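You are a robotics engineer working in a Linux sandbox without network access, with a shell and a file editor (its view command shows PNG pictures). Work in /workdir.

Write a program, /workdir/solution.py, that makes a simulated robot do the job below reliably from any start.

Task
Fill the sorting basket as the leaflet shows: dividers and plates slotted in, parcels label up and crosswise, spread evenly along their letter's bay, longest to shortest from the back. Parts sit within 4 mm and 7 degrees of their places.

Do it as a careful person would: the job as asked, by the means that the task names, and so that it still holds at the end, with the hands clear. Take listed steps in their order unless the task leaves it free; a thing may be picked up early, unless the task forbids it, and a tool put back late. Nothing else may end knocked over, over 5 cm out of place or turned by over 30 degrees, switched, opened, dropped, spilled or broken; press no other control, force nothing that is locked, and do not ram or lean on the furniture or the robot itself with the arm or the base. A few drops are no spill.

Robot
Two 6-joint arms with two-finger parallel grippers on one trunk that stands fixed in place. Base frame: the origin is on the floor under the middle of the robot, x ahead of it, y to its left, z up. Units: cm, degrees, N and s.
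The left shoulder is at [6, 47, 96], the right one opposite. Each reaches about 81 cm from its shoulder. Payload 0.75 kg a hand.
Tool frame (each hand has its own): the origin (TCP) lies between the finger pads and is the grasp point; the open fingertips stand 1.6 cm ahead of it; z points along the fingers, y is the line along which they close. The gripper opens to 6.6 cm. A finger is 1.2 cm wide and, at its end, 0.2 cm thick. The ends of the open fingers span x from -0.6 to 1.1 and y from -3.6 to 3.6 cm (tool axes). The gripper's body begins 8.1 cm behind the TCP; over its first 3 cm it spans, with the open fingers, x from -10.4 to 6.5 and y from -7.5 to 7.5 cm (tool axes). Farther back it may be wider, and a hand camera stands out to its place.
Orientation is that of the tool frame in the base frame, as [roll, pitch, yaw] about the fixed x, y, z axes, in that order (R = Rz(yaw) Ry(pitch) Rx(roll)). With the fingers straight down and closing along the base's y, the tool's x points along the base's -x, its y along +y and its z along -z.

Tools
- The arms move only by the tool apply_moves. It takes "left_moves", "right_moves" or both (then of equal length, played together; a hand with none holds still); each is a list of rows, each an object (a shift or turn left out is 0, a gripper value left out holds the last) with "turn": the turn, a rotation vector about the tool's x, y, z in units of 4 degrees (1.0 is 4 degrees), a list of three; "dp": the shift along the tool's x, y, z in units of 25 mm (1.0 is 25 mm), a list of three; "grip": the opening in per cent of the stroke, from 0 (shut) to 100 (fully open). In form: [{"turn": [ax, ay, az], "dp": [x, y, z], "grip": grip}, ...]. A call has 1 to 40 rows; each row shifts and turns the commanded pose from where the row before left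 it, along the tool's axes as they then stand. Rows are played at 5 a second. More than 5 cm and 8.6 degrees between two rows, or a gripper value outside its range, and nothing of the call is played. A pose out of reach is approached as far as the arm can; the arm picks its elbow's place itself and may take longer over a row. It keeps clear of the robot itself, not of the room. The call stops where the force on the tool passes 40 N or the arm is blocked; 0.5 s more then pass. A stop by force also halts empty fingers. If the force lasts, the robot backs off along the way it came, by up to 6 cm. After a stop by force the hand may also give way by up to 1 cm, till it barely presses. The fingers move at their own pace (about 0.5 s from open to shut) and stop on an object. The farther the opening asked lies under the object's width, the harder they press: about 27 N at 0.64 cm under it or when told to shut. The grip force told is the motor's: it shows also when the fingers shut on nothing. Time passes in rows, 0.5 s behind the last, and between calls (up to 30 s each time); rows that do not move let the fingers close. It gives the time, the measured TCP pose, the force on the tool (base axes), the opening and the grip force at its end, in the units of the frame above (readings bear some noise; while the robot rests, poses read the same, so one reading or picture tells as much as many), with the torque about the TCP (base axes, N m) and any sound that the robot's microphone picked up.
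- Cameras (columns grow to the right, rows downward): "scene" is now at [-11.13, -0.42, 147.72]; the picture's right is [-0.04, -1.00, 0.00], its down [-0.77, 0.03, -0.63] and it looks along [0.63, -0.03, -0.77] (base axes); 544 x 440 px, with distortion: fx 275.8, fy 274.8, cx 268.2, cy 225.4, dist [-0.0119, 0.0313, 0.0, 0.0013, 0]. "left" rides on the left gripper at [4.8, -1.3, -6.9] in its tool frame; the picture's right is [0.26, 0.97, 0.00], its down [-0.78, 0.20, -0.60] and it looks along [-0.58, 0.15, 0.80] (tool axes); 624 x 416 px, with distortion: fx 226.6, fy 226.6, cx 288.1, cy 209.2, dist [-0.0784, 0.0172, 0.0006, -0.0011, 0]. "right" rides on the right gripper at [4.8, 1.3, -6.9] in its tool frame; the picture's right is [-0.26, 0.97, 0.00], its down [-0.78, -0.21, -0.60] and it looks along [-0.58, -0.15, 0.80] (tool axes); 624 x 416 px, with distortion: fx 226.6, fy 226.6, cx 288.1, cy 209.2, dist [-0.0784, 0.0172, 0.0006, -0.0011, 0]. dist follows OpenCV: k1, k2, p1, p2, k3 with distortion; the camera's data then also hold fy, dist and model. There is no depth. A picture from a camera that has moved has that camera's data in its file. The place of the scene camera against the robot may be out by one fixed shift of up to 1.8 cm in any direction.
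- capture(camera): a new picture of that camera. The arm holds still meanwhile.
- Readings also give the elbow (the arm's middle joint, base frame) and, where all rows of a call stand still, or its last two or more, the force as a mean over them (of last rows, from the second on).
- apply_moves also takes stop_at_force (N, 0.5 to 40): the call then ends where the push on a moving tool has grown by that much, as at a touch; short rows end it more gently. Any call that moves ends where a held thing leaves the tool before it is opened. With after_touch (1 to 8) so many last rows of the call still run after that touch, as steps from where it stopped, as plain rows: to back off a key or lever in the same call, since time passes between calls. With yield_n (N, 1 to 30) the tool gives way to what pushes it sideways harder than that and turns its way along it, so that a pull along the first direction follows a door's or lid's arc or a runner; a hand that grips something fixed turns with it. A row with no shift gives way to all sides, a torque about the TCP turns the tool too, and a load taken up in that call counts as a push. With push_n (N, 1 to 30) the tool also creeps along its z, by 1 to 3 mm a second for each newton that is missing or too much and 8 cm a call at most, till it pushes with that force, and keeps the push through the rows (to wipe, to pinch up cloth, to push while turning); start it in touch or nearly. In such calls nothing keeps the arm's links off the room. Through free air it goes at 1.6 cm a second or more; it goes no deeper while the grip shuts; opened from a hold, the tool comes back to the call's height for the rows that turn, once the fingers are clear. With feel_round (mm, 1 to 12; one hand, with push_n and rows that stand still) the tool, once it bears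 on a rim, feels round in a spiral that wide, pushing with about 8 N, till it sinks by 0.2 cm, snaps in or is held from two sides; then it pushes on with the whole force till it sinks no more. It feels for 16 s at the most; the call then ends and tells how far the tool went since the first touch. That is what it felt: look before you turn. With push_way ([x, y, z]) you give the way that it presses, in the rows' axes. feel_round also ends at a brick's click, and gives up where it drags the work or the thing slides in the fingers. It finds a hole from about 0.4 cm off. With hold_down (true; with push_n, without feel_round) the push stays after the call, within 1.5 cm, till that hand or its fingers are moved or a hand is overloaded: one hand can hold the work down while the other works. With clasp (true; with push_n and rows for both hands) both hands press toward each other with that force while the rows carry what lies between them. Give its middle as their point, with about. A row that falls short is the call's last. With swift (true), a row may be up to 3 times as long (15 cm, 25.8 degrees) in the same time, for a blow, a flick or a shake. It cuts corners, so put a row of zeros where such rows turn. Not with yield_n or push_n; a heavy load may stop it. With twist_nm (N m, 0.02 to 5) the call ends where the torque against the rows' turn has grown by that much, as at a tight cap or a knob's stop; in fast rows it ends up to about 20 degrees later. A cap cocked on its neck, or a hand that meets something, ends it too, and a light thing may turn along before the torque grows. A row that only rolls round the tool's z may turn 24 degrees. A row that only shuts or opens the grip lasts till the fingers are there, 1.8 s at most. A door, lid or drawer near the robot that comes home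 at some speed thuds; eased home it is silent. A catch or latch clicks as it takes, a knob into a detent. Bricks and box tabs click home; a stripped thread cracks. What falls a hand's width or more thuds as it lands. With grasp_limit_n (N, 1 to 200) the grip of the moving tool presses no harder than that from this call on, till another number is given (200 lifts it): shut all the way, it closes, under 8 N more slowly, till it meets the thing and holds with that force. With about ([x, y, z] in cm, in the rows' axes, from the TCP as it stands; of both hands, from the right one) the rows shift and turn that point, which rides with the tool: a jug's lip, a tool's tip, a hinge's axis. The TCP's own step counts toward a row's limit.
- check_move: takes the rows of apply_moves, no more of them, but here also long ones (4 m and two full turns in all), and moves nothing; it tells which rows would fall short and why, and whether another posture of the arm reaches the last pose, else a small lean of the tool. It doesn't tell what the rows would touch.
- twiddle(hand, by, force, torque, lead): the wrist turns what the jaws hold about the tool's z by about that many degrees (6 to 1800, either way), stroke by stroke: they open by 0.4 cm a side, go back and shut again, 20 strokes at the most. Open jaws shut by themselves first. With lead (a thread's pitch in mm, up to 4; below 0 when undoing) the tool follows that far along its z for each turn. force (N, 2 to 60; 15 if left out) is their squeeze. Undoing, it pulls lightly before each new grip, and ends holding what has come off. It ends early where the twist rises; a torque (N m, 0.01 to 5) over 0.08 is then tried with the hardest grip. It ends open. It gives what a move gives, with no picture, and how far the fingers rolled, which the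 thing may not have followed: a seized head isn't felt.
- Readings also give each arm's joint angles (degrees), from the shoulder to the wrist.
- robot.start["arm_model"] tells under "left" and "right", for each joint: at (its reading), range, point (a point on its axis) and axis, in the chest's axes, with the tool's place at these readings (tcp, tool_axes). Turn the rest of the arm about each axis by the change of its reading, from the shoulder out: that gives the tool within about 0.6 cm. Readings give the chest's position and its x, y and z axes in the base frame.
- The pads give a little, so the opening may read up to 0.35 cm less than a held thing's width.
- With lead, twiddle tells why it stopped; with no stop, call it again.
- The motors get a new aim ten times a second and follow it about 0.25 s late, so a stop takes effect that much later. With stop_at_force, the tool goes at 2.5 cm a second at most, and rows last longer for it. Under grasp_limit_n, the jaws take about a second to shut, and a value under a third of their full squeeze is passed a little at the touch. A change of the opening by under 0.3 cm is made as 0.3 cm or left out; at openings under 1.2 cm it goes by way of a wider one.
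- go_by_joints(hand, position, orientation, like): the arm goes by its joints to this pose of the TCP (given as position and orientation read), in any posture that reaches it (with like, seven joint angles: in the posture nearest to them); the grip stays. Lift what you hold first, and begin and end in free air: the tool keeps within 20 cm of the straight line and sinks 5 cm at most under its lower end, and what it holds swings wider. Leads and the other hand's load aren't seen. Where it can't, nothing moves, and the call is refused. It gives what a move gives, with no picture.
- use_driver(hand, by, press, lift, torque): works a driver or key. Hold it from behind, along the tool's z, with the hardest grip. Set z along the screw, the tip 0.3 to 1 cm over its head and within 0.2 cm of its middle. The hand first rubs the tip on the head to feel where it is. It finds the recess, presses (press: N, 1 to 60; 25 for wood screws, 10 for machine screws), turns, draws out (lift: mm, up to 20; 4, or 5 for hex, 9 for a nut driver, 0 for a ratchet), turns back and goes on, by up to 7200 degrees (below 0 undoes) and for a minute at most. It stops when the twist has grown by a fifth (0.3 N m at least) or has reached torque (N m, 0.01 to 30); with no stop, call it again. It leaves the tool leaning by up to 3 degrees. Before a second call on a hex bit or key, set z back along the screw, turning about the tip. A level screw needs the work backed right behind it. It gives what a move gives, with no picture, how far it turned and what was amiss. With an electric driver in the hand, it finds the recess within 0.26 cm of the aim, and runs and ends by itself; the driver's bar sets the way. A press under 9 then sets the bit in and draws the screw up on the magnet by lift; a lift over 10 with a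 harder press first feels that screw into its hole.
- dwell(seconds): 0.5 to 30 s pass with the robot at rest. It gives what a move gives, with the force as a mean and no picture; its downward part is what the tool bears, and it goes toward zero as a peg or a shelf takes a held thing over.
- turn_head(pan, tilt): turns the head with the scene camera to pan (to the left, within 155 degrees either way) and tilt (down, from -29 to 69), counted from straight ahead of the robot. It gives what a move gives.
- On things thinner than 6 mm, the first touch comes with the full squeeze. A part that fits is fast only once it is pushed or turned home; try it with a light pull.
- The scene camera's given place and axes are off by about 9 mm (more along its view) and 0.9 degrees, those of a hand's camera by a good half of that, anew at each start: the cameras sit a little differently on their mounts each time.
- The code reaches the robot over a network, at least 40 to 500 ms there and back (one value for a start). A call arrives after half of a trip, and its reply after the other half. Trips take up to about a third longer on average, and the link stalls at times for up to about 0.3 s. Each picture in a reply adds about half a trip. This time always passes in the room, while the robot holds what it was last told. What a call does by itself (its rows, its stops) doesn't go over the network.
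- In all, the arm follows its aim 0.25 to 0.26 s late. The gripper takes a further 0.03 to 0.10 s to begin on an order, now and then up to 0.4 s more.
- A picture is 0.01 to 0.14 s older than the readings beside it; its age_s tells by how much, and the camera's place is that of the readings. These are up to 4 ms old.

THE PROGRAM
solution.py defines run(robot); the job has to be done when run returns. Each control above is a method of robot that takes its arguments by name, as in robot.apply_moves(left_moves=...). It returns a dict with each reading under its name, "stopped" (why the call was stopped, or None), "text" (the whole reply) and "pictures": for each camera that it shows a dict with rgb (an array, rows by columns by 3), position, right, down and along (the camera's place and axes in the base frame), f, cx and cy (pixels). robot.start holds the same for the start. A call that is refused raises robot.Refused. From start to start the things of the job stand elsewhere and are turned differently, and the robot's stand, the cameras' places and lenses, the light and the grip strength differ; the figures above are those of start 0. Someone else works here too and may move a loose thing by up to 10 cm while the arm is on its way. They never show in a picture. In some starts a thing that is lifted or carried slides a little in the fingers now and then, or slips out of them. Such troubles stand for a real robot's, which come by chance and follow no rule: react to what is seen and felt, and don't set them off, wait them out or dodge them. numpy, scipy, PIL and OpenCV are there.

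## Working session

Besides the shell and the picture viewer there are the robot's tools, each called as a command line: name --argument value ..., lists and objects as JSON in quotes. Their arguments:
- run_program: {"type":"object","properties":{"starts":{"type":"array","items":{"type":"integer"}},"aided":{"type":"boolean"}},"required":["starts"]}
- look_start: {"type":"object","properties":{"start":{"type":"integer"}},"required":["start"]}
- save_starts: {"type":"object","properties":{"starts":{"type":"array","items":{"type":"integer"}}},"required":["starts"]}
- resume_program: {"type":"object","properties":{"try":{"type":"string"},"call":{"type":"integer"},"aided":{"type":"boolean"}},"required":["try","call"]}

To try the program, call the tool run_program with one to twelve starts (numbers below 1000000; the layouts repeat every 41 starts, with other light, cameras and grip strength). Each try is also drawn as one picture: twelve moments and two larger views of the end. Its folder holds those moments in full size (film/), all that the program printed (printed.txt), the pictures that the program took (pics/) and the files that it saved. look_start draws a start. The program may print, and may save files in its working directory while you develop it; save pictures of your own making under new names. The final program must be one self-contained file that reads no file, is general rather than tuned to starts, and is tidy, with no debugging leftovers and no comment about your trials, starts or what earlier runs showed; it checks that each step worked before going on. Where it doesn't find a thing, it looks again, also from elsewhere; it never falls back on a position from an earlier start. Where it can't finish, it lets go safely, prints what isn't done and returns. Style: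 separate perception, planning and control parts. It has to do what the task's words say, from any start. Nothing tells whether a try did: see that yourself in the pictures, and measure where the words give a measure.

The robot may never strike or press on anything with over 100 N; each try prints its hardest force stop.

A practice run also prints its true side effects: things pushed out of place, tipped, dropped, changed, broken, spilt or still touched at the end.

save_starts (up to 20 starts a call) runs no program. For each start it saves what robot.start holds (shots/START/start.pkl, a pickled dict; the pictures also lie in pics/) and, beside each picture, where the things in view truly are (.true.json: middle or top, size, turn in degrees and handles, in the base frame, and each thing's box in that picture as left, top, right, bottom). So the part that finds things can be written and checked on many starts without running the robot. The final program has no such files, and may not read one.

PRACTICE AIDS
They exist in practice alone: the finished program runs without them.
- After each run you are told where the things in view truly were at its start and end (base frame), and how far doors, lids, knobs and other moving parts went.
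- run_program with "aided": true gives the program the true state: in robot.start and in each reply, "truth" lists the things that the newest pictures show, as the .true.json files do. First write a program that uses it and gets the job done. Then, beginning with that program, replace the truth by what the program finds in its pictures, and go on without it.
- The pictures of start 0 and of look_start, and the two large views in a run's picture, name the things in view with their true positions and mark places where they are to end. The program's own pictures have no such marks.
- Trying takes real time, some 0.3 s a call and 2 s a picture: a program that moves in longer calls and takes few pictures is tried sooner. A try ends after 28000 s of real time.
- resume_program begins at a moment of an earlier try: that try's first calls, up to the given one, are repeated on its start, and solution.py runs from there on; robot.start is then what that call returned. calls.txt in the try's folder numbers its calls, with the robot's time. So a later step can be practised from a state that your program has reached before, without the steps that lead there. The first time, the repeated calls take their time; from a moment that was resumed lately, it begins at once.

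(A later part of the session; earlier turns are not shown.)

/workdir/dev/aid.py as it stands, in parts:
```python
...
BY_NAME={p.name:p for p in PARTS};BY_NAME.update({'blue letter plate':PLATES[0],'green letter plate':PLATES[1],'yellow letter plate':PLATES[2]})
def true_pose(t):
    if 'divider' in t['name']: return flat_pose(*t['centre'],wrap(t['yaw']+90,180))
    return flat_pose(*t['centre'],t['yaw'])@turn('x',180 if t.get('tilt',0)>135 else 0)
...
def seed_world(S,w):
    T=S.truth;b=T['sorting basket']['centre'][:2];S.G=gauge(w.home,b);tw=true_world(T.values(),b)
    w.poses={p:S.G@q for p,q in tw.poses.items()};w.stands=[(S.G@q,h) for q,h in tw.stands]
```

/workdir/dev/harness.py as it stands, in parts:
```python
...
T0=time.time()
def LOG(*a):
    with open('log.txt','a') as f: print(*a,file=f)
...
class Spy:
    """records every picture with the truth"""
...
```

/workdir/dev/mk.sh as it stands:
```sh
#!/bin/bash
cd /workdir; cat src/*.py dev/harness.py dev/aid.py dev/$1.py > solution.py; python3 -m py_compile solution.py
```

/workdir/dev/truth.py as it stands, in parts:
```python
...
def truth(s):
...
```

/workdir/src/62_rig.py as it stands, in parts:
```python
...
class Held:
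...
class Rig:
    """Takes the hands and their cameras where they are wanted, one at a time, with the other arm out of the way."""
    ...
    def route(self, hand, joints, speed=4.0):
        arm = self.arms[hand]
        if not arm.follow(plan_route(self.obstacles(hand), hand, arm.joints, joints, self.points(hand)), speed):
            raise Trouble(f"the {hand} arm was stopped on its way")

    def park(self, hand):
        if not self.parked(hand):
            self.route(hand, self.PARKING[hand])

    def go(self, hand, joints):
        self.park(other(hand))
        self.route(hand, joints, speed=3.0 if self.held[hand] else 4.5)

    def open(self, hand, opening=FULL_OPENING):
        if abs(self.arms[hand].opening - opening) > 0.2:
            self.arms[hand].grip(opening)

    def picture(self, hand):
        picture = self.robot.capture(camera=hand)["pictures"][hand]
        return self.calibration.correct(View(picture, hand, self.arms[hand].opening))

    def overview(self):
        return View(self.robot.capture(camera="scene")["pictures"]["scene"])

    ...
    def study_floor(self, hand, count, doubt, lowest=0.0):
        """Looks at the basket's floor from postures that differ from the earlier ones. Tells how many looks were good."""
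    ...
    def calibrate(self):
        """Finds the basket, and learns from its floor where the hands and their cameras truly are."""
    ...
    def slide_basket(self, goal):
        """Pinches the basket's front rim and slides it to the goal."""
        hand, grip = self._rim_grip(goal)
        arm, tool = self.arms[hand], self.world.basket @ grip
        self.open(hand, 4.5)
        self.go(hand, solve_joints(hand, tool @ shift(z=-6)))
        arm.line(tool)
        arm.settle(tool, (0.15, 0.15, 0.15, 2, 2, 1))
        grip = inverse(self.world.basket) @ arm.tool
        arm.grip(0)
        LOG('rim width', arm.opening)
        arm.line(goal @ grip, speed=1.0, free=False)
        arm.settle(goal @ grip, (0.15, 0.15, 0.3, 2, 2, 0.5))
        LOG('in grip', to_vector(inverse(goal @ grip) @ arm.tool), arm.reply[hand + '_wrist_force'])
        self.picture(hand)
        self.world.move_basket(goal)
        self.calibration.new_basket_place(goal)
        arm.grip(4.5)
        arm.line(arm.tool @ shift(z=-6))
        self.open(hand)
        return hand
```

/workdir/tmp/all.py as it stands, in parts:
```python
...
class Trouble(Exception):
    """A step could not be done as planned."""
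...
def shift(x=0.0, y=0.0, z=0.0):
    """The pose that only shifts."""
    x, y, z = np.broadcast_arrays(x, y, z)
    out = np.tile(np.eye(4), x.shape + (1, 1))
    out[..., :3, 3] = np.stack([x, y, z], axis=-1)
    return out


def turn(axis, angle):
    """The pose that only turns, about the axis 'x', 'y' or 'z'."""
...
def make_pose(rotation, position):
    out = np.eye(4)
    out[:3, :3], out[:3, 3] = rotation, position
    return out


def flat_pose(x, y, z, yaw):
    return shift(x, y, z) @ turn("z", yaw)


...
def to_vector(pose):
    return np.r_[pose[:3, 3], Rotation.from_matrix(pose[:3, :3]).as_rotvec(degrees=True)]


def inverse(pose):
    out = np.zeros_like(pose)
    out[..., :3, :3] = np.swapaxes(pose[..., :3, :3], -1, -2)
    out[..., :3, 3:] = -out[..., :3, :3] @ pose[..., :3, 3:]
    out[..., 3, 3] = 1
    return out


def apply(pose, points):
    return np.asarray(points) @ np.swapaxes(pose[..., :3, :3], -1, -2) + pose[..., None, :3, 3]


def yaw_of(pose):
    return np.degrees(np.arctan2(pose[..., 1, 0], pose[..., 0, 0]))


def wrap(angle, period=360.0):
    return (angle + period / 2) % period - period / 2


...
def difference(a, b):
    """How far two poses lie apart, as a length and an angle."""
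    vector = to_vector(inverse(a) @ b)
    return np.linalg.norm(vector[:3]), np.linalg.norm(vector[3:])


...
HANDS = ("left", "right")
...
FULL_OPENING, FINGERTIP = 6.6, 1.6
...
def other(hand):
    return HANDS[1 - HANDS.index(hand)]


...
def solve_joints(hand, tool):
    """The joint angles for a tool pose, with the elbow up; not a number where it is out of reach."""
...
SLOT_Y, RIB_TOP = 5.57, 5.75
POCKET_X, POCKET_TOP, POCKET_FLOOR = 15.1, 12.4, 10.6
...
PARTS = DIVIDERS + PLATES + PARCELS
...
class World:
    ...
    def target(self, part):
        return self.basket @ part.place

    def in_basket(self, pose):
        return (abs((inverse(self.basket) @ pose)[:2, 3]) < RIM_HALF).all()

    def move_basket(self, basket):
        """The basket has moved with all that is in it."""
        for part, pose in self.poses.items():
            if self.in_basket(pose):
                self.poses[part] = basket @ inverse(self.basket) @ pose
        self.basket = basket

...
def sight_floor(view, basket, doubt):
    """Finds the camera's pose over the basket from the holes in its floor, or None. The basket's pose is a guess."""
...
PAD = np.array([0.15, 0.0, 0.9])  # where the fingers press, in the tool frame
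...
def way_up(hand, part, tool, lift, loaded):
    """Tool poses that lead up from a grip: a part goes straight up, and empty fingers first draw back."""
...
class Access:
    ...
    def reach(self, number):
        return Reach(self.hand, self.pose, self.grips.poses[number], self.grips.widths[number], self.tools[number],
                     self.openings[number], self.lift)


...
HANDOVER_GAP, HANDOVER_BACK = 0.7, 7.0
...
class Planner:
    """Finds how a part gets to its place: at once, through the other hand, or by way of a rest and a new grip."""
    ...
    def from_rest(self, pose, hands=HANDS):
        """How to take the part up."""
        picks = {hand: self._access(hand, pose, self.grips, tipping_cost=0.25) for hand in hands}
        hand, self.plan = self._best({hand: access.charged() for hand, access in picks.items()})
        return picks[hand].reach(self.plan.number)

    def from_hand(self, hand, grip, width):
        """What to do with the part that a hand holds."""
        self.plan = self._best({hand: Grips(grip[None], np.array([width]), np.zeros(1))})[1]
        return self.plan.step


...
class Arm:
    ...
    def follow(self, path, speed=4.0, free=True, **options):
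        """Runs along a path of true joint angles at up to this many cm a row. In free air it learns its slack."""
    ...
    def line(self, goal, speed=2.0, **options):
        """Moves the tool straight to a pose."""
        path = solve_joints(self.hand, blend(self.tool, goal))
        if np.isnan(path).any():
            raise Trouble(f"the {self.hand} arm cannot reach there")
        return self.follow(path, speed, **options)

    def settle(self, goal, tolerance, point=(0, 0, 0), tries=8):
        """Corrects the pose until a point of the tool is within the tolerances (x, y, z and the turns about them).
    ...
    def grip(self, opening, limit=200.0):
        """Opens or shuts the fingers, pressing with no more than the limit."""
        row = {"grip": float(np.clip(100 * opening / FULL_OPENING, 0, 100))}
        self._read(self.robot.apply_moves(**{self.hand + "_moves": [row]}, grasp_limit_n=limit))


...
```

View /workdir/tmp/a.png

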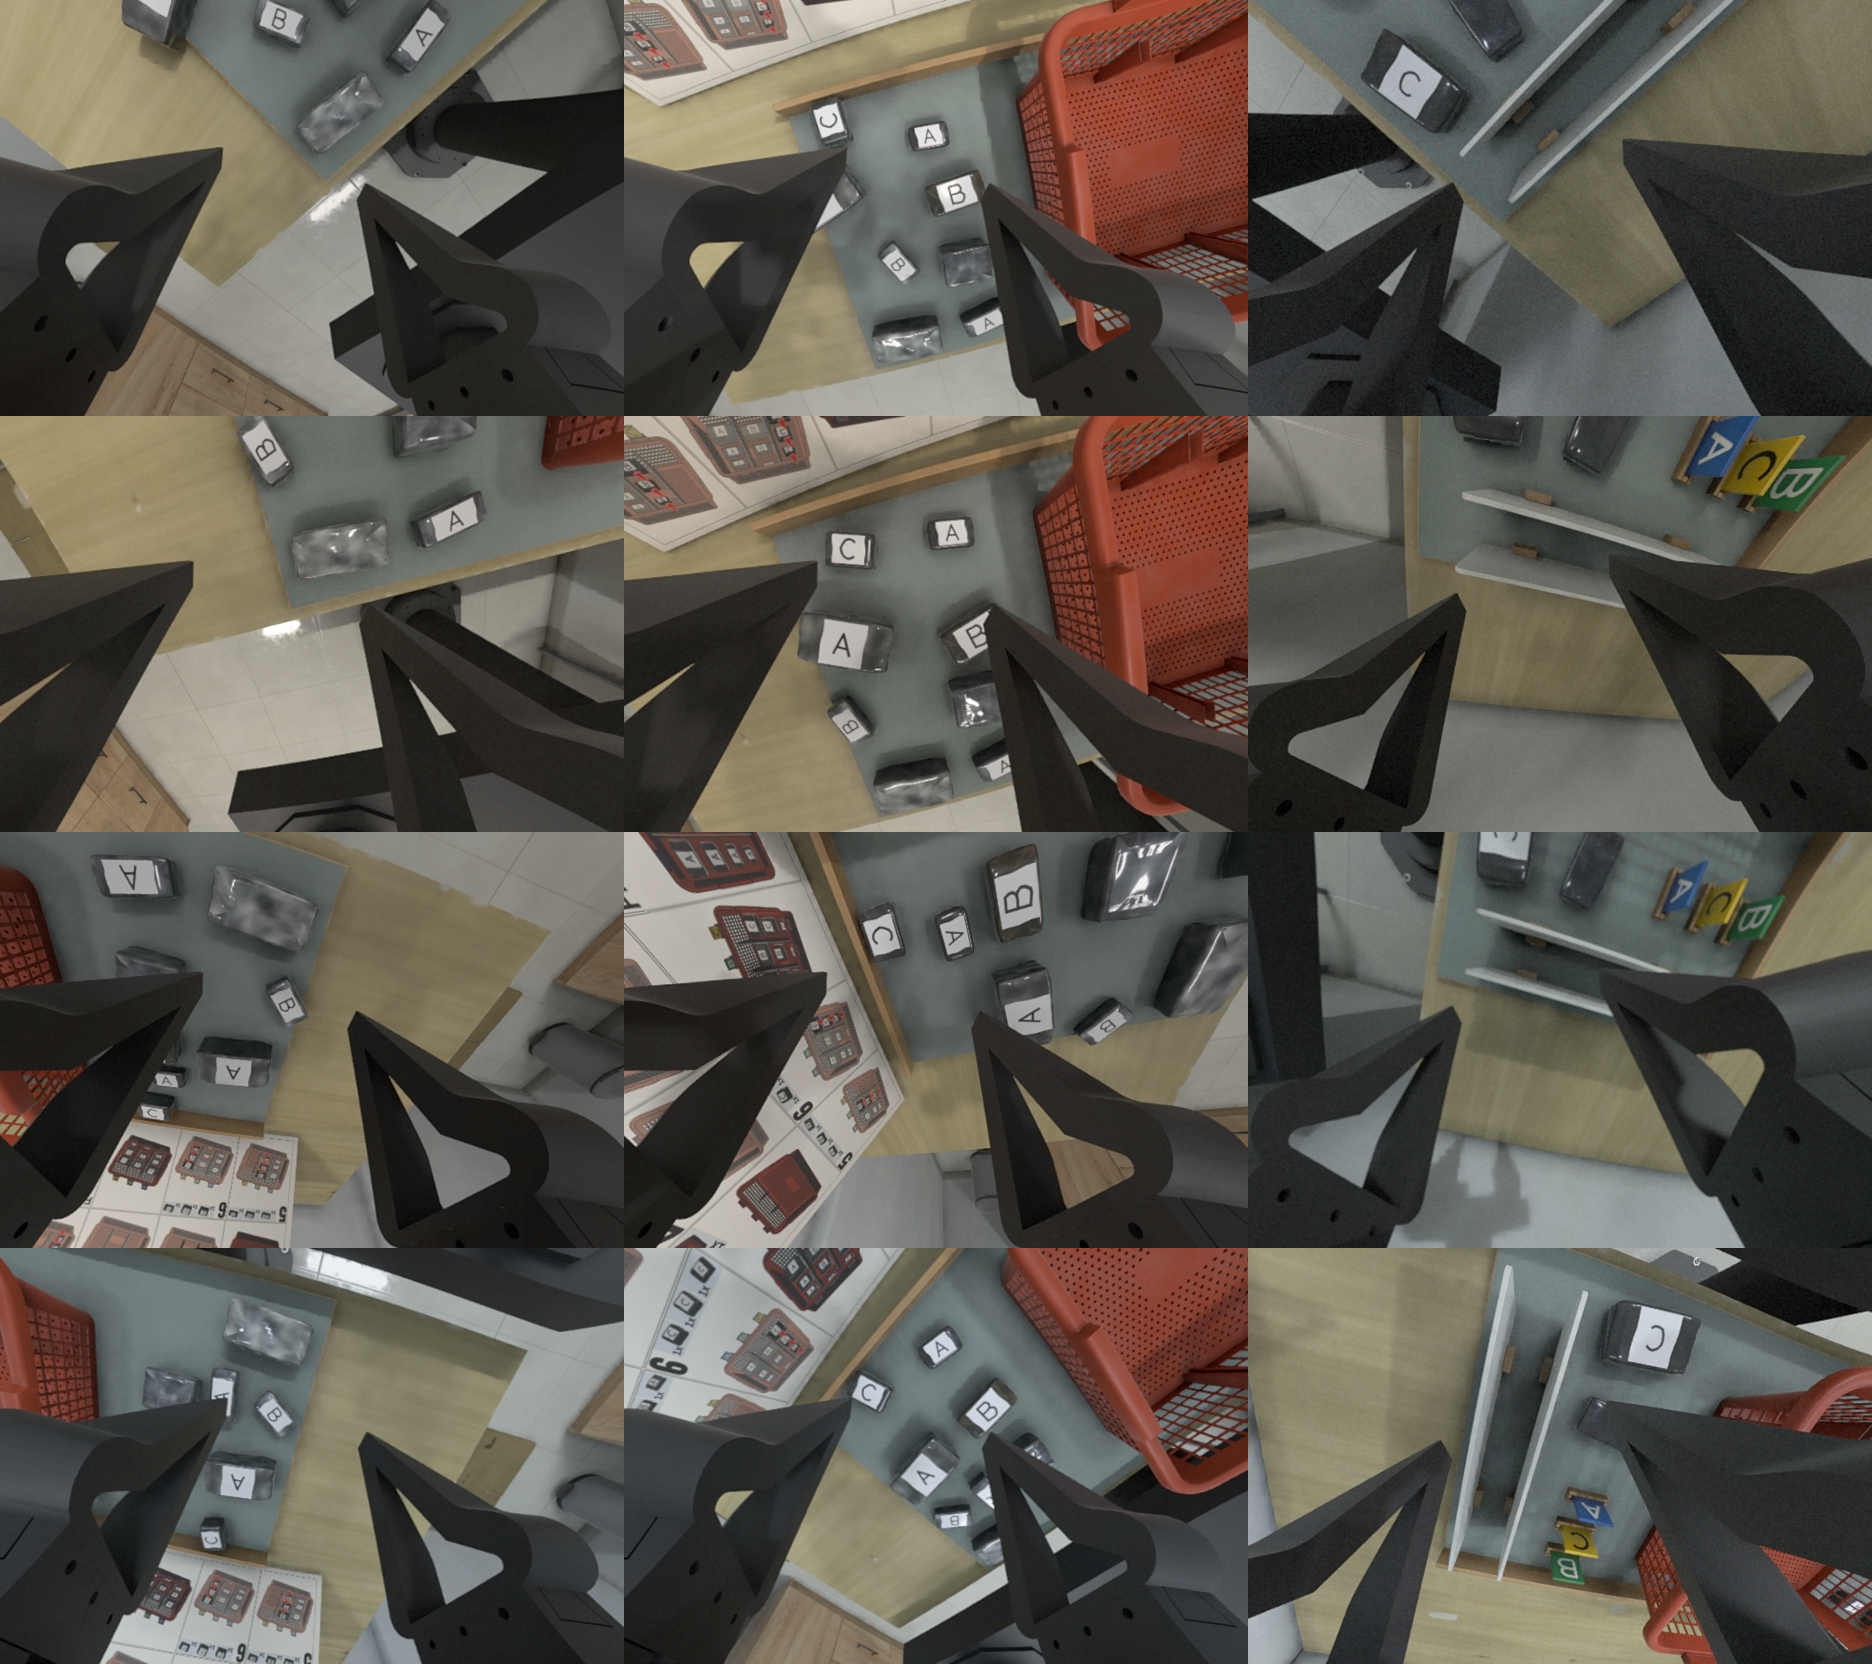

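View /workdir/tmp/b.png

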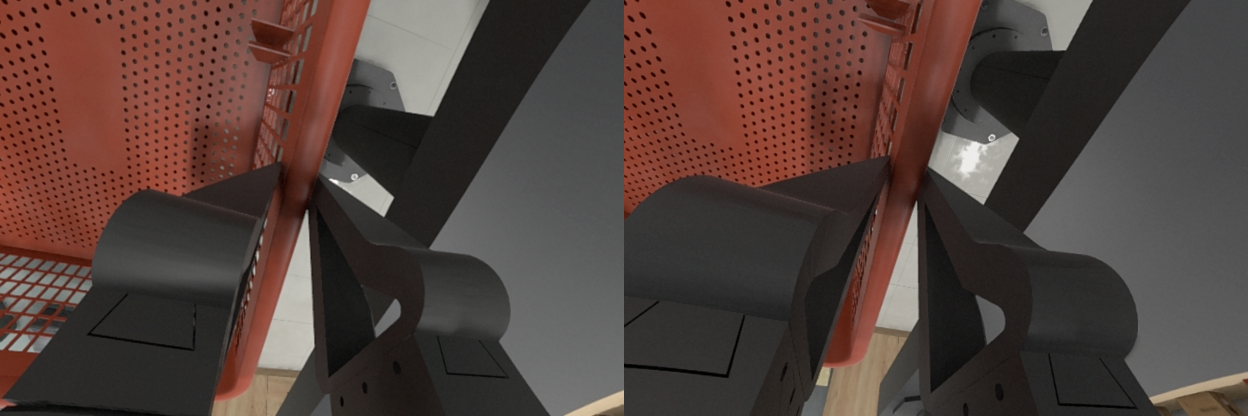

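```bash
cd /workdir && cat > src/64_handling.py <<'EOF'
# ======================================================================================================================
# Control: taking, passing, placing and inserting parts
# ======================================================================================================================

SQUEEZE = {"parcel": 15.0, "plate": 200.0, "divider": 200.0}


def centred(grip):
    """The grip after the fingers have squared the part up and pushed it to their middle."""
    axis = np.argmax(abs(grip[:3, 1]))
    closing = np.eye(3)[axis] * np.sign(grip[axis, 1])
    rotation = Rotation.from_rotvec(np.cross(grip[:3, 1], closing)).as_matrix() @ grip[:3, :3]
    return make_pose(rotation, apply(grip, [PAD])[0] * (closing == 0) - rotation @ PAD)


class Handler:
    """Carries out the steps of a plan, and checks each."""

    def __init__(self, rig, eyes):
        self.rig, self.eyes, self.world = rig, eyes, rig.world

    def _along(self, hand, poses, speed, **options):
        joints = solve_joints(hand, poses)
        joints = joints[~np.isnan(joints).any(axis=1)]
        if not len(joints) or not self.rig.arms[hand].follow(joints, speed, **options):
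            raise Trouble(f"the {hand} arm did not get through")

    def holds(self, hand):
        held = self.rig.held[hand]
        return held is not None and -0.6 < self.rig.arms[hand].opening - held.width < 0.6 and self.rig.arms[hand].opening > 0.1

    def _shut_on(self, hand, held):
        arm = self.rig.arms[hand]
        arm.grip(0, SQUEEZE[held.part.kind])
        self.rig.held[hand] = held
        LOG('  shut', hand, held.width, arm.opening, arm.reply[hand + '_grip_force'])
        if not self.holds(hand):
            self.rig.held[hand] = None
        return self.holds(hand)

    def _withdraw(self, part, reach):
        arm = self.rig.arms[reach.hand]
        self.rig.held[reach.hand] = None
        arm.grip(reach.opening)
        self._along(reach.hand, way_up(reach.hand, part, arm.tool, reach.lift, loaded=False)[1:], 2.0)

    def pick(self, part, reach):
        """Takes a part up. Tells whether it did; where the part lies elsewhere than planned, it only notes that."""
        hand, arm = reach.hand, self.rig.arms[reach.hand]
        self.rig.open(hand)
        self.rig.go(hand, solve_joints(hand, way_up(hand, part, reach.tool, reach.lift, loaded=False)[-1]))
        pose = self.eyes.confirm(part, hand)
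        shifted, turned = difference(pose, reach.pose)
        if shifted > 0.5 or turned > 6:
            return False
        tool = pose @ inverse(reach.pose) @ reach.tool
        way = way_up(hand, part, tool, reach.lift, loaded=False)
        self.rig.open(hand, reach.opening)
        self._along(hand, way[-2:2:-1], 2.5)
        arm.settle(way[3], (0.25, 0.25, 0.4, 2, 2, 2), tries=3)
        self._along(hand, way[2::-1], 1.5)
        arm.settle(tool, (0.2, 0.2, 0.15, 1.5, 1.5, 1.0), tries=3)
        LOG('  at pick', to_vector(inverse(tool) @ arm.tool))
        if not self._shut_on(hand, Held(part, centred(reach.grip @ inverse(tool) @ arm.tool), reach.width)):
            self._withdraw(part, reach)
            raise Trouble(f"the fingers missed the {part.name}")
        del self.world.poses[part]
        self.rig.picture(hand)
        self._along(hand, way_up(hand, part, arm.tool, reach.lift, loaded=True)[1:], 1.5)
        self.eyes.check_grip(hand)
        return True

    def put(self, reach):
        """Sets the held part down, or slots it in."""
        hand, arm, held = reach.hand, self.rig.arms[reach.hand], self.rig.held[reach.hand]
        part = held.part
        self.rig.go(hand, solve_joints(hand, way_up(hand, part, reach.tool, reach.lift, loaded=True)[-1]))
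        before = self.world.basket
        self.eyes.check_grip(hand)
        pose = self.world.basket @ inverse(before) @ reach.pose if self.world.in_basket(reach.pose) else reach.pose
        tool = pose @ inverse(reach.pose) @ reach.tool @ inverse(reach.grip) @ held.grip
        way = way_up(hand, part, tool, reach.lift, loaded=True)
        middle = inverse(held.grip)[:3, 3]
        entry = {"parcel": 0.0, "plate": POCKET_TOP - POCKET_FLOOR, "divider": RIB_TOP}[part.kind]
        above = shift(z=entry + 0.8) @ tool
        self._along(hand, np.array([*way[way[:, 2, 3] > above[2, 3] + 1][-2::-1], above]), 2.0)
        if part.kind == "parcel":
            arm.settle(above, (0.2, 0.2, 0.3, 2, 2, 2), middle, tries=3)
            self.eyes.check_grip(hand)
            self._along(hand, [shift(z=0.12) @ tool][0][None], 1.0)
            arm.settle(shift(z=0.12) @ tool, (0.1, 0.1, 0.12, 2, 2, 1.5), middle)
        else:
            self._insert(hand, tool, entry)
        LOG('  at put', to_vector(tool @ inverse(held.grip) @ inverse(arm.tool @ inverse(held.grip)))[3:], (arm.tool @ inverse(held.grip) - tool @ inverse(held.grip))[:3, 3])
        self.eyes.check_grip(hand)
        self.world.poses[part] = pose
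        self._withdraw(part, reach)

    def _insert(self, hand, tool, entry):
        arm, held = self.rig.arms[hand], self.rig.held[hand]
        foot = (inverse(held.grip) @ shift(z=-held.part.size[2] / 2))[:3, 3]
        for attempt in range(6):
            above = shift(z=entry + 0.5) @ tool
            if attempt:
                self._along(hand, above[None], 1.0)
            arm.settle(above, (0.08, 0.08, 0.2, 0.8, 0.8, 0.3), foot)
            LOG('  above', (apply(arm.tool, [foot]) - apply(above, [foot]))[0], to_vector(arm.tool @ inverse(above))[3:], arm.reply[hand + '_wrist_force'])
            if not attempt:
                self.eyes.check_grip(hand)
            inside = shift(z=entry - 0.9) @ tool
            arm.line(inside, 0.7, free=False)
            LOG('  tried', (apply(arm.tool, [foot]) - apply(inside, [foot]))[0], to_vector(arm.tool @ inverse(inside))[3:], arm.reply[hand + '_wrist_force'])
            if apply(arm.tool, [foot])[0, 2] < apply(inside, [foot])[0, 2] + 0.4:
                break
        else:
            raise Trouble(f"the {held.part.name} does not go in")
        for z in (0.3, -0.2, -0.7):
            arm.line(shift(z=z) @ tool, 1.0, free=False)
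            LOG('  down', z, (apply(arm.tool, [foot]) - apply(tool, [foot]))[0], arm.reply[hand + '_wrist_force'])

    def hand_over(self, giver, step):
        rig, taker, held = self.rig, step.hand, self.rig.held[giver]
        arm = rig.arms[taker]
        rig.go(giver, solve_joints(giver, step.pose @ held.grip))
        rig.open(taker)
        pose = rig.arms[giver].tool @ inverse(held.grip)
        rig.route(taker, solve_joints(taker, pose @ step.grip @ shift(z=-HANDOVER_BACK)))
        self.eyes.check_offer(giver)
        tool = pose @ step.grip
        rig.open(taker, min(step.width + 2 * HANDOVER_GAP, FULL_OPENING))
        arm.line(tool @ shift(z=-3.0), 2.0)
        arm.settle(tool @ shift(z=-3.0), (0.2, 0.2, 0.2, 2, 2, 2), tries=3)
        arm.line(tool, 1.2)
        arm.settle(tool, (0.15, 0.15, 0.15, 2, 2, 2), tries=3)
        LOG('  at handover', to_vector(inverse(tool) @ arm.tool))
        taken = self._shut_on(taker, Held(held.part, centred(inverse(pose) @ arm.tool), step.width))
        leaver, width = (giver, held.width) if taken else (taker, step.width)
        rig.held[leaver] = None
        rig.arms[leaver].grip(width + 2 * HANDOVER_GAP)
        rig.arms[leaver].line(rig.arms[leaver].tool @ shift(z=-HANDOVER_BACK), 2.0)
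        self.eyes.check_offer(other(leaver))
        rig.park(leaver)
        if not taken:
            raise Trouble(f"the {taker} hand missed the {held.part.name}")


EOF
python3 - <<'EOF'
s=open('/workdir/src/62_rig.py').read()
s=s.replace("        LOG('rim width', arm.opening)\n","").replace("        LOG('in grip', to_vector(inverse(goal @ grip) @ arm.tool), arm.reply[hand + '_wrist_force'])\n        self.picture(hand)\n","")
open('/workdir/src/62_rig.py','w').write(s)
EOF
cat >> dev/aid.py <<'EOF'
def truth_for(S,part,near):
    c=[t for t in S.truth.values() if (BY_NAME.get(t['name']) is part) or (part.kind=='divider' and 'divider' in t['name'])]
    if not c: return None
    return min(c,key=lambda t:np.linalg.norm(apply(S.G,[t['centre']])[0]-near[:3,3]))
def truth_error(S,part,pose,fresh=True):
    t=truth_for(S,part,pose)
    if t is None or (fresh and not any(t is x for x in S.last.get('truth',[]))): return 'unseen'
    p=S.G@true_pose(t)
    return 'truth-est %s yaw %.0f tilt %s (est tilt %.0f)'%((p-pose)[:3,3],wrap(yaw_of(p)-yaw_of(pose)),t.get('tilt'),np.degrees(np.arccos(np.clip(pose[2,2],-1,1))))
class TrueEyes:
    def __init__(s,rig,S): s.rig,s.S=rig,S
    def floor(s,v):
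        w=s.rig.world;f=sight_floor(v,w.basket,1.5)
        if f is None: return 'no floor'
        B=v.pose@inverse(f.camera);mid=shift(*f.middle);e=to_vector(inverse(w.basket@mid)@B@mid)
        if f.holes>80 and abs(e[:2]).max()<.4: w.move_basket(w.basket@mid@flat_pose(e[0],e[1],0,e[5])@inverse(mid))
        return 'floor %d lead %.0f %s'%(f.holes,f.lead,e)
    def confirm(s,part,hand):
        s.S.tag='confirm '+part.name;v=s.rig.picture(hand);w=s.rig.world
        p=s.S.G@true_pose(truth_for(s.S,part,w.poses[part]))
        if abs(wrap(yaw_of(p)-yaw_of(w.poses[part])))>150: p=p@turn('z',180)
        w.poses[part]=p;return p
    def check_grip(s,hand):
        h=s.rig.held[hand];s.S.tag='grip '+h.part.name;v=s.rig.picture(hand)
        LOG('  v%d grip'%(s.S.n-1),truth_error(s.S,h.part,v.tool@inverse(h.grip)),s.floor(v))
    def check_offer(s,giver):
        h=s.rig.held[giver];s.S.tag='offer '+h.part.name;v=s.rig.picture(other(giver))
        LOG('  v%d offer'%(s.S.n-1),truth_error(s.S,h.part,s.rig.arms[giver].tool@inverse(h.grip)))
    def result(s,part,hand):
        s.S.tag='result '+part.name;s.rig.open(hand);v=s.rig.picture(hand);f=s.floor(v);w=s.rig.world
        LOG('  v%d RESULT'%(s.S.n-1),truth_error(s.S,part,w.poses[part]),f)
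def describe(st):
    if isinstance(st,Handover): return 'handover to %s at %s'%(st.hand,st.pose[:3,3])
    G=st.pose@st.grip
    return '%s axis %s pad %s lean %.0f tip %.0f at %s'%(st.hand,'xyz'[np.argmax(abs(st.grip[:3,1]))],apply(st.grip,[PAD])[0],np.degrees(np.arccos(np.clip(-G[2,2],-1,1))),difference(G,st.tool)[1],st.pose[:3,3])
EOF
cat > dev/e9.py <<'EOF'
@guarded
def run(robot):
    S=Spy(robot);rig=Rig(S);S.rig=rig
    S.tag='cal';rig.calibrate();w=rig.world
    for h in HANDS: rig.park(h)
    S.tag='scene';rig.overview();seed_world(S,w)
    S.tag='slide';b=w.basket[:2,3]
    if b[0]>43:
        h=rig.slide_basket(w.home@shift(max(40-b[0],-13),np.clip(-3-b[1],-2,2)))
        for k in (h,other(h)): rig.study_floor(k,2,2.0)
    E=TrueEyes(rig,S);H=Handler(rig,E)
    for p in PARTS:
        if p not in w.poses: continue
        LOG(p.name,'t=%.0f'%S.t,'real %.0f'%(time.time()-T0),'call',S.calls)
        try:
            for it in range(5):
                P=Planner(w,p,w.target(p));hand=next((h for h in HANDS if rig.held[h]),None)
                if hand is None:
                    st=P.from_rest(w.poses[p]);LOG(' pick',describe(st));H.pick(p,st);continue
                st=P.from_hand(hand,rig.held[hand].grip,rig.held[hand].width);LOG(' then',describe(st))
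                if isinstance(st,Handover): H.hand_over(hand,st);continue
                done=difference(st.pose,w.target(p))[0]<.01
                H.put(st);E.result(p,hand)
                if done: break
        except Trouble as e:
            LOG('TROUBLE',e)
            if any(rig.held.values()): break
    for h in HANDS: rig.park(h)
    S.tag='end';rig.overview()
EOF
dev/mk.sh e9
```

```text
(no output)
```

run_program --starts '[12,9]' --aided true

```text
start 12: the program ran to its end; ended at 249 s after 115 calls; force stops 0; side effects: rb plate a is still touched; picture: runs/015_start12/film.png
truly, at the start (base frame, cm): basket divider middle [40.0, -45.0, 79.7], turned -90.0 degrees; basket divider middle [40.0, -50.2, 79.7], turned -90.0 degrees; blue letter plate middle [45.0, -36.5, 78.5], turned -90.0 degrees; green letter plate middle [54.0, -36.5, 78.5], turned -90.0 degrees; yellow letter plate middle [49.5, -36.5, 78.5], turned -90.0 degrees; thick parcel middle [44.0, 28.5, 77.8], turned -84.0 degrees; flat parcel middle [35.5, -37.0, 76.7], turned -98.0 degrees; roll parcel middle [34.3, 24.7, 77.0], turned -177.0 degrees; tiny parcel middle [53.0, 17.0, 76.7], turned -100.0 degrees; long parcel middle [26.5, 28.5, 77.3], turned -95.0 degrees; short parcel middle [44.2, 17.8, 77.1], turned -86.0 degrees; slim parcel middle [35.0, 31.2, 76.8], turned 53.0 degrees; wide parcel middle [26.5, -37.0, 77.1], turned -83.0 degrees; square parcel middle [35.3, 18.5, 77.4], turned -94.0 degrees; stubby parcel middle [55.4, 25.9, 77.2], turned -164.0 degrees; sorting basket middle [41.2, -9.0, 82.2], turned -90.0 degrees
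truly, at the end (base frame, cm): basket divider middle [41.1, -3.3, 80.1], turned -90.0 degrees; basket divider middle [41.1, -14.5, 80.1], turned -90.0 degrees; blue letter plate middle [31.3, -46.1, 106.2], turned -1.0 degrees; green letter plate middle [54.0, -36.5, 78.5], turned -90.0 degrees; yellow letter plate middle [49.5, -36.5, 78.5], turned -90.0 degrees; thick parcel middle [44.0, 28.5, 77.8], turned -84.0 degrees; flat parcel middle [35.5, -37.0, 76.7], turned -98.0 degrees; roll parcel middle [34.3, 24.7, 77.0], turned -177.0 degrees; tiny parcel middle [53.0, 17.0, 76.7], turned -100.0 degrees; long parcel middle [26.5, 28.5, 77.3], turned -95.0 degrees; short parcel middle [44.2, 17.8, 77.1], turned -86.0 degrees; slim parcel middle [35.0, 31.2, 76.8], turned 53.0 degrees; wide parcel middle [26.5, -37.0, 77.1], turned -83.0 degrees; square parcel middle [35.3, 18.5, 77.4], turned -94.0 degrees; stubby parcel middle [55.4, 25.9, 77.2], turned -164.0 degrees

start 9: the program ran to its end; ended at 874 s after 459 calls; force stops 0; side effects: none; picture: runs/015_start9/film.png
truly, at the start (base frame, cm): basket divider middle [50.0, -30.0, 79.7], turned -90.0 degrees; basket divider middle [50.0, -35.2, 79.7], turned -90.0 degrees; blue letter plate middle [55.0, -21.5, 78.5], turned -90.0 degrees; green letter plate middle [64.0, -21.5, 78.5], turned -90.0 degrees; yellow letter plate middle [59.5, -21.5, 78.5], turned -90.0 degrees; thick parcel middle [54.0, 43.5, 77.8], turned -84.0 degrees; flat parcel middle [45.5, -22.0, 76.7], turned -98.0 degrees; roll parcel middle [36.5, 32.5, 77.0], turned -78.0 degrees; tiny parcel middle [59.7, 34.6, 76.7], turned 94.0 degrees; long parcel middle [36.5, 43.5, 77.3], turned -95.0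 degrees; short parcel middle [54.2, 32.8, 77.1], turned -86.0 degrees; slim parcel middle [44.8, 47.9, 76.8], turned 42.0 degrees; wide parcel middle [36.5, -22.0, 77.1], turned -83.0 degrees; square parcel middle [45.3, 33.5, 77.4], turned -94.0 degrees; stubby parcel middle [66.1, 32.7, 77.2], turned 89.0 degrees; sorting basket middle [51.2, 6.0, 82.2], turned -90.0 degrees
truly, at the end (base frame, cm): basket divider middle [40.9, 9.9, 80.1], turned -89.0 degrees; basket divider middle [41.0, -1.2, 80.1], turned -89.0 degrees; blue letter plate middle [55.0, -21.5, 78.5], turned -90.0 degrees; green letter plate middle [55.8, 4.8, 89.8], turned -89.0 degrees; yellow letter plate middle [56.1, -6.4, 89.8], turned -89.0 degrees; thick parcel middle [48.9, 15.7, 78.2], turned -87.0 degrees; flat parcel middle [42.2, 15.5, 77.1], turned -88.0 degrees; roll parcel middle [36.2, 15.5, 77.4], turned -89.0 degrees; tiny parcel middle [31.0, 15.0, 77.1], turned -89.0 degrees; long parcel middle [36.5, 43.5, 77.3], turned -95.0 degrees; short parcel middle [40.7, 4.4, 77.5], turned -89.0 degrees; slim parcel middle [33.0, 4.3, 77.2], turned -88.0 degrees; wide parcel middle [49.0, -6.8, 77.5], turned -89.0 degrees; square parcel middle [41.0, -6.9, 77.8], turned -89.0 degrees; stubby parcel middle [33.2, -7.5, 77.6], turned -89.0 degrees
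truly, parts that move: right drawer of the table slides from 0 (shut) to 310 (open) mm: 0 at the start, 0 to 0 on the way, 0 at the end; left drawer of the table slides from 0 (shut) to 310 (open) mm: 0 at the start, 0 to 0 on the way, 0 at the end
```

```bash
cd /workdir; for d in runs/015*; do echo $d; head -c 7000 $d/log.txt; done
```

```text
runs/015_start12
left divider t=109 real 116 call 34
 pick right axis y pad [0.  0.  1.9] lean 0 tip 0 at [ 40.22 -44.88  79.7 ]
  at pick [ 0.05 -0.    0.08  0.15  0.33 -0.05]
  shut right 0.4 0.3 33.1
  v17 grip truth-est [0.11 0.17 0.06] yaw 0 tilt 0 (est tilt 0) floor 107 lead 1 [ 0.34 -2.   -0.37 -0.33  0.1   0.08]
 then right axis y pad [-0.05  0.    1.82] lean 0 tip 0 at [41.33 -3.31 80.1 ]
  v18 grip truth-est [-0.33  0.13 -0.07] yaw 0 tilt 0 (est tilt 0) floor 727 lead 43 [ 0.05 -0.    0.05  0.07  0.06 -0.03]
  above [-0.04 -0.05 -0.17] [-0.18  0.18 -0.01] [-1.2, -0.1, 0.2]
  v19 grip truth-est [-0.36  0.11 -0.05] yaw 0 tilt 0 (est tilt 0) floor 664 lead 33 [-0.01  0.06  0.04  0.1   0.1   0.06]
  tried [-0.03 -0.04 -0.14] [ 0.1  -0.05 -0.  ] [0.2, 0.8, 0.4]
  down 0.3 [-0.03 -0.    0.41] [0.1, 0.8, 1.2]
  down -0.2 [ 0.04 -0.04  0.12] [-0.2, 0.3, 3.0]
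  down -0.7 [0.06 0.03 0.09] [-1.1, -1.5, 13.9]
  at put [-0.17  0.03 -0.06] [0.06 0.02 0.09]
  v20 grip truth-est [-0.3  -0.02 -0.07] yaw -0 tilt 0 (est tilt 0) floor 474 lead 22 [0.   0.06 0.05 0.12 0.1  0.05]
  v21 RESULT truth-est [-0.27  0.11 -0.  ] yaw 0 tilt 0 (est tilt 0) floor 846 lead 36 [-0.   -0.08  0.03  0.11  0.06 -0.11]
right divider t=148 real 177 call 57
 pick right axis y pad [0.  0.  1.9] lean 0 tip 0 at [ 40.23 -50.08  79.7 ]
  at pick [ 0.02 -0.03 -0.04  0.01  0.    0.25]
  shut right 0.4 0.32 33.2
  v24 grip truth-est [0.07 0.22 0.03] yaw -0 tilt 0 (est tilt 1) no floor
 then right axis y pad [-0.02  0.    1.94] lean 0 tip 0 at [ 41.4 -14.4  80.1]
  v25 grip truth-est [-0.33  0.19  0.01] yaw 0 tilt 0 (est tilt 0) floor 458 lead 43 [-0.09 -0.05 -0.03  0.12  0.2   0.09]
  above [ 0.   -0.04  0.12] [-0.02  0.19  0.19] [0.0, -0.5, -2.2]
  v26 grip truth-est [-0.34  0.11 -0.04] yaw -0 tilt 0 (est tilt 0) floor 384 lead 37 [-0.01  0.04 -0.03  0.09  0.14  0.05]
  tried [ 0.02 -0.05  0.02] [-0.16  0.16  0.15] [-0.1, -0.8, 0.8]
  down 0.3 [ 0.1  -0.01  0.36] [-1.2, -1.0, 0.9]
  down -0.2 [ 0.15 -0.03  0.  ] [0.4, -2.1, 5.9]
  down -0.7 [ 0.2  -0.01 -0.01] [-3.0, -4.1, 17.7]
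  at put [-0.08  0.2   0.01] [ 0.18 -0.01 -0.01]
  v27 grip truth-est [-0.31  0.06  0.  ] yaw -0 tilt 0 (est tilt 0) floor 266 lead 17 [ 0.01  0.11 -0.02  0.09  0.16  0.06]
  v28 RESULT truth-est [-0.15  0.19 -0.  ] yaw 0 tilt 0 (est tilt 0) floor 612 lead 39 [-0.01 -0.12 -0.02  0.06  0.11 -0.12]
plate A t=187 real 239 call 80
 pick right axis y pad [0.  0.  1.3] lean 10 tip 0 at [ 45.2  -36.37  78.5 ]
  at pick [-0.07 -0.09 -0.01 -0.07 -0.34 -0.15]
  shut right 0.4 0.29 33.1
  v31 grip truth-est [ 0.41 -0.08  0.12] yaw -1 tilt 0 (est tilt 0) no floor
 then right axis y pad [0.07 0.   1.3 ] lean 10 tip 0 at [ 56.43 -19.99  89.55]
  v32 grip truth-est [ 0.27 -0.    0.14] yaw 0 tilt 0 (est tilt 0) floor 580 lead 10 [-0.08 -0.21 -0.12 -0.32  0.11 -0.07]
  above [-0.02  0.03  0.06] [-0.04 -0.31  0.24] [-0.4, 0.1, -0.6]
  v33 grip truth-est [ 0.28 -0.02  0.11] yaw -0 tilt 0 (est tilt 0) floor 571 lead 10 [-0.    0.01 -0.13 -0.36  0.1   0.03]
  tried [0.24 0.06 0.74] [ 0.44 -0.92  0.  ] [-1.0, -0.5, 10.7]
  above [ 0.03 -0.04 -0.1 ] [ 0.06 -0.1  -0.15] [-3.8, -1.8, -0.8]
  tried [ 0.31 -0.06  0.71] [ 0.45 -0.74  0.05] [2.4, 0.5, 12.5]
  above [-0.01 -0.07 -0.06] [-0.13  0.09  0.12] [-5.3, -2.7, -2.0]
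  tried [0.12 0.02 0.71] [ 0.24 -0.5  -0.22] [2.7, 0.6, 9.1]
  above [ 0.02 -0.08 -0.  ] [-0.15 -0.09 -0.12] [1.8, 1.0, 0.1]
  tried [0.13 0.12 0.58] [ 0.54 -0.62 -0.17] [2.1, 1.2, 10.0]
  above [-0.   -0.01  0.16] [ 0.05 -0.2  -0.04] [0.0, -0.5, 0.8]
  tried [ 0.33 -0.02  0.79] [ 0.64 -0.93 -0.1 ] [3.2, -0.5, 12.5]
  above [-0.01 -0.01 -0.08] [-0.14 -0.09 -0.03] [-5.1, -3.3, -1.4]
  tried [0.22 0.01 0.8 ] [ 0.65 -0.74  0.03] [-1.8, -2.0, 10.8]
TROUBLE the plate A does not go in
runs/015_start9
left divider t=168 real 192 call 60
 pick right axis y pad [-4.   0.   1.9] lean 40 tip 0 at [ 49.16 -30.41  79.7 ]
  at pick [ 0.1   0.01  0.02  0.06  0.35 -0.19]
  shut right 0.4 0.29 33.1
  v21 grip truth-est [-0.13  0.16 -0.08] yaw 0 tilt 0 (est tilt 0) floor 384 lead 1 [ 0.22 -0.65  0.31  0.21  0.15  0.01]
 then handover to left at [ 33.06   0.   101.  ]
  v22 offer truth-est [0.06 0.05 0.1 ] yaw -0 tilt 29 (est tilt 30)
  at handover [ 0.03 -0.05 -0.05  0.46  0.49  0.14]
  shut left 0.4 0.31 33.1
  v23 offer truth-est [-0.05  0.21  0.03] yaw -0 tilt 30 (est tilt 30)
 then left axis y pad [1.97 0.   1.96] lean 10 tip 0 at [40.    9.56 80.1 ]
  v24 grip truth-est [ 0.33 -0.1   0.14] yaw 0 tilt 1 (est tilt 0) floor 694 lead 43 [-0.03  0.06  0.03 -0.13  0.06  0.01]
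  above [-0.01  0.07 -0.25] [-0.05 -0.06 -0.21] [3.0, -1.9, 0.0]
  v25 grip truth-est [ 0.3  -0.01  0.06] yaw -0 tilt 1 (est tilt 0) floor 578 lead 43 [ 0.03  0.02  0.05 -0.07  0.09 -0.01]
  tried [-0.12  0.1   0.04] [ 0.05  0.14 -0.11] [0.5, -0.4, 0.3]
  down 0.3 [-0.15  0.18  0.17] [-1.0, 0.6, 0.6]
  down -0.2 [-0.03  0.05 -0.01] [-0.7, 2.2, 3.1]
  down -0.7 [ 0.01  0.03 -0.16] [0.2, 0.3, 14.9]
  at put [ 0.23  0.08 -0.14] [ 0.    0.04 -0.16]
  v26 grip truth-est [0.31 0.04 0.13] yaw -0 tilt 0 (est tilt 0) floor 371 lead 23 [-0.03 -0.03  0.03 -0.1   0.07 -0.05]
  v27 RESULT truth-est [ 0.27  0.06 -0.  ] yaw -0 tilt 0 (est tilt 0) floor 752 lead 36 [ 0.03  0.01  0.01 -0.1   0.08  0.07]
right divider t=251 real 320 call 105
 pick right axis y pad [-2.   0.   1.9] lean 0 tip 0 at [ 49.11 -35.61  79.7 ]
  at pick [ 0.12 -0.11  0.03  0.04  0.24 -0.07]
  shut right 0.4 0.31 32.8
  v30 grip truth-est [ 0.02 -0.03 -0.01] yaw -0 tilt 0 (est tilt 0) no floor
 then right axis y pad [-2.12  0.    1.87] lean 0 tip 0 at [40.13 -1.53 80.1 ]
  v31 grip truth-est [ 0.13 -0.04 -0.05] yaw -0 tilt 0 (est tilt 0) floor 468 lead 36 [ 0.01  0.   -0.02 -0.02 -0.04  0.07]
  above [-0.06 -0.04  0.1 ] [-0.02  0.12  0.01] [0.8, 0.9, -1.4]
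  v32 grip truth-est [ 0.14 -0.05  0.06] yaw -0 tilt 0 (est tilt 0) floor 370 lead 40 [ 0.    0.02 -0.01 -0.07 -0.05 -0.07]
  tried [-0.23 -0.   -0.14] [-0.01  0.24  0.2 ] [0.6, 1.5, 1.5]
  down 0.3 [-0.31 -0.03  0.06] [-0.9, -0.7, 0.9]
  down -0.2 [-0.02  0.04 -0.04] [-3.2, -3.7, 2.6]
  down -0.7 [ 0.02  0.13 -0.06] [-1.4, -1.0, 11.8]
  at put [-0.32  0.23 -0.14] [ 0.    0.1  -0.06]
  v33 grip truth-est [ 0.13 -0.09  0.05] yaw -0 tilt 0 (est tilt 0) floor 239 lead 12 [-0.02 -0.02 -0.04 -0.04 -0.14 -0.03]
  v34 RESULT truth-est [ 0.06 -0.   -0.  ] yaw -0 tilt 0 (est tilt 0) floor 587 lead 28 [ 0.04  0.01  0.04 -0.05 -0.13  0.06]
plate A t=294 real 387 call 131
TROUBLE no way to bring the plate A to its place
plate B t=294 real 387 call 131
 pick right axis x pad [-0.   0.   1.5] lean 30 tip 0 at [ 63.25 -22.05  78.5 ]
  at pick [-0.02  0.1   0.01 -0.27 -0.19 -0.23]
  shut right 4.0 3.89 33.5
  v37 grip truth-est [-0.13  0.11 -0.02] yaw -0 tilt 1 (est tilt 1) no floor
 then right axis x pad [ 0.   -0.01  1.48] lean 30 tip 0 at [55.34 -6.94 89.55]
  v38 grip truth-est [-0.07  0.1  -0.01] yaw -0 tilt 2 (est tilt 1) floor 447 lead 7 [0.08 0.07 0.07 0.08 0.15 0.04]
  above [ 0.01  0.03 -0.1 ] [0.22 0.1  0.1 ] [4.0, 3.8, 0.1]
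  v39 grip truth-est [-0.11  0.15 -0.  ] yaw -0 tilt 1 (est tilt 0) floor 431 lead 11 [-0.03 -0.01  0.06  0.08  0.17 -0.04]
  tried [ 0.01 -0.01 -0.04] [-0.06  0.15 -0.22] [0.6, 0.4, 1.3]
  down 0.3 [0.01 0.   0.34] [4.9, 4.6, 2.4]
  down -0.2 [0.11 0.02 0.28] [2.2, 2.8, 6.9]
  down -0.7 [0.29 0.03 0.24] [-0.9, 0.0, 9.7]
  at put [-0.06  0.96 -0.57] [0.25 0.02 0.24]
  v40 grip truth-est [-0.06  0.14 -0.  ] yaw -1 tilt 1 (est tilt 1) floor 431 lead 6 [ 0.07 -0.01  0.26  0.13  1.28  0.13]
  v41 RESULT truth-est [-0.01 -0.02  0.25] yaw -0 tilt 0 (est tilt 0) floor 502 lead 8 [-0.02 -0.    0.09  0.12  0.14  0.02]
 pick right axis x pad [-0.   0.   1.5] lean 70 tip 0 at [55.41 -6.85 89.55]
  at pick [-0.04 -0.08  0.    0.09  0.08  0.18]
  shut right 4.0 3.89 32.9
  v44 grip truth-est [ 0.06 -0.13  0.13] yaw -0 tilt 0 (est tilt 0) no floor
 then right axis x pad [0.   0.01 1.54] lean 70 tip 0 at [55.29  4.33 89.55]
  v45 grip truth-est [ 0.03 -0.06  0.09] yaw -0 tilt 0 (est tilt 0) no floor
  above [-0.05 -0.02 -0.18] [ 0.71 -0.33 -0.09] [2.6, 4.7, -2.1]
  v46 grip truth-est [ 0.05 -0.12  0.18] yaw 1 tilt 1 (est tilt 0) no floor
  tried [-0.02 -0.01 -0.07] [ 0.06 -0.18  0.16] [-3.3, -5.6, 0.7]
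  down 0.3 [ 0.   -0.05  0.35] [-1.7, -3.8, 1.1]
  down -0.2 [0.03 0.02 0.2 ] [0.0, -0.3, 3.6]
  down -0.7 [0.06 0.01 0.19] [-6.4, -7.8, 6.2]
  at put [ 0.23  0.72 -0.23] [0.02 0.03 0.19]
  v47 grip truth-est [ 0.02 -0.12  0.11] yaw 0 tilt 1 (est tilt 1) no floor
  v48 RESULT truth-est [ 0.02 -0.1   0.25] yaw 1 tilt 0 (est tilt 0) no floor
plate C t=370 real 510 call 181
 pick right axis y pad [0.  0.  1.3] lean 40 tip 0 at [ 58.75 -22.01  78.5 ]
  at pick [-0.05  0.16 -0.07 -0.26 -0.08 -0.08]
  shut right 0.4 0.29 32.8
  v51 grip truth-est [-0.21  0.17  0.05] yaw -0 tilt 0 (est tilt 0) no floor
 then right axis y pad [0.08 0.   1.32] lean 40 tip 0 at [55.45 -6.84 89.55]
  v52 grip truth-est [-0.17  0.14  0.01] yaw -1 tilt 0 (est tilt 0) floor 235 lead 4 [-0.05  0.02  0.26  0.26  0.32  0.02]
  above [ 0.07  0.02 -0.18] [-0.2   0.18  0.04] [-5.1, -2.1, -0.8]
  v53 grip truth-est [-0.11  0.09  0.11] yaw -0 tilt 0 (est tilt 0) floor 249 lead 5 [-0.   -0.    0.19  0.18  0.35 -0.02]
  tried [0.21 0.05 0.83] [ 0.37 -0.46  0.11] [5.1, 2.3, 1.7]
  above [-0.02 -0.01 -0.19] [-0.19  0.33  0.07] [0.9, -0.4, -2.5]
  tried [ 0.01 -0.16 -0.08] [-0.4   0.    0.24] [4.9, 2.2, 0.3]
  down 0.3 [ 0.01 -0.13  0.23] [4.4, 1.3, 4.9]
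  down -0.2 [ 0.17 -0.12  0.19] [-0.3, -1.8, 7.1]
  down -0.7 [ 0.22 -0.09  0.17] [-2.4, -3.1, 8.0]
  at put [-0.58  0.17  0.5 ] [ 0.21 -0.12  0.17]
  v54 grip truth-est [-0.17  0.16  0.05] yaw 0 tilt 0 (est tilt 1) floor 258 lead 1 [ 0.06 -0.01  0.29  0.35  0.84 -0.02]
  v55 RESULT truth-est [ 0.1  -0.06  0.25] yaw -0 tilt 0 (est tilt 0) floor 322 lead 17 [-0.01 -0.01  0.21  0.26  0.32  0.04]
thick parcel t=416 real 586 call 216
 pick left axis y pad [0. 0. 0.] lean 0 tip 0 at [53.9  43.05 77.8 ]
  at pick [-0.09 -0.13 -0.11 -0.04  0.16  0.21]
  shut left 4.9 4.9 12.9
  v58 grip truth-est [0.14 0.13 0.07] yaw 1 tilt 0 (est tilt 0) no floor
 then left axis y pad [0.08 0.   0.11] lean 0 tip 13 at [48.71 15.41 78.2 ]
  v59 grip truth-est [-0.08  0.2   0.07] yaw 1 tilt 13 (est tilt 13) floor 225 lead 1 [-0.03 -0.08 -0.03 -0.52  0.17 -0.07]
  v60 grip truth-est [-0.05  0.21  0.  ] yaw 1 tilt 13 (est tilt 13) floor 51 lead 2 [-0.05 -0.07 -0.17 -2.25  0.57  0.12]
  at put [ 0.2  -0.01  0.15] [-0.   -0.03  0.06]
  v61 grip truth-est [-0.04  0.2   0.07] yaw 1 tilt 13 (est tilt 13) floor 50 lead 2 [-0.02 -0.11 -0.22 -1.74  1.03 -0.07]
  v62 RESULT truth-est [-0.18  0.1   0.  ] yaw 2 tilt 0 (est tilt 0) floor 322 lead 16 [ 0.03 -0.01 -0.02 -0.17  0.35 -0.08]
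flat parcel t=453 real 636 call 236
 pick 
```

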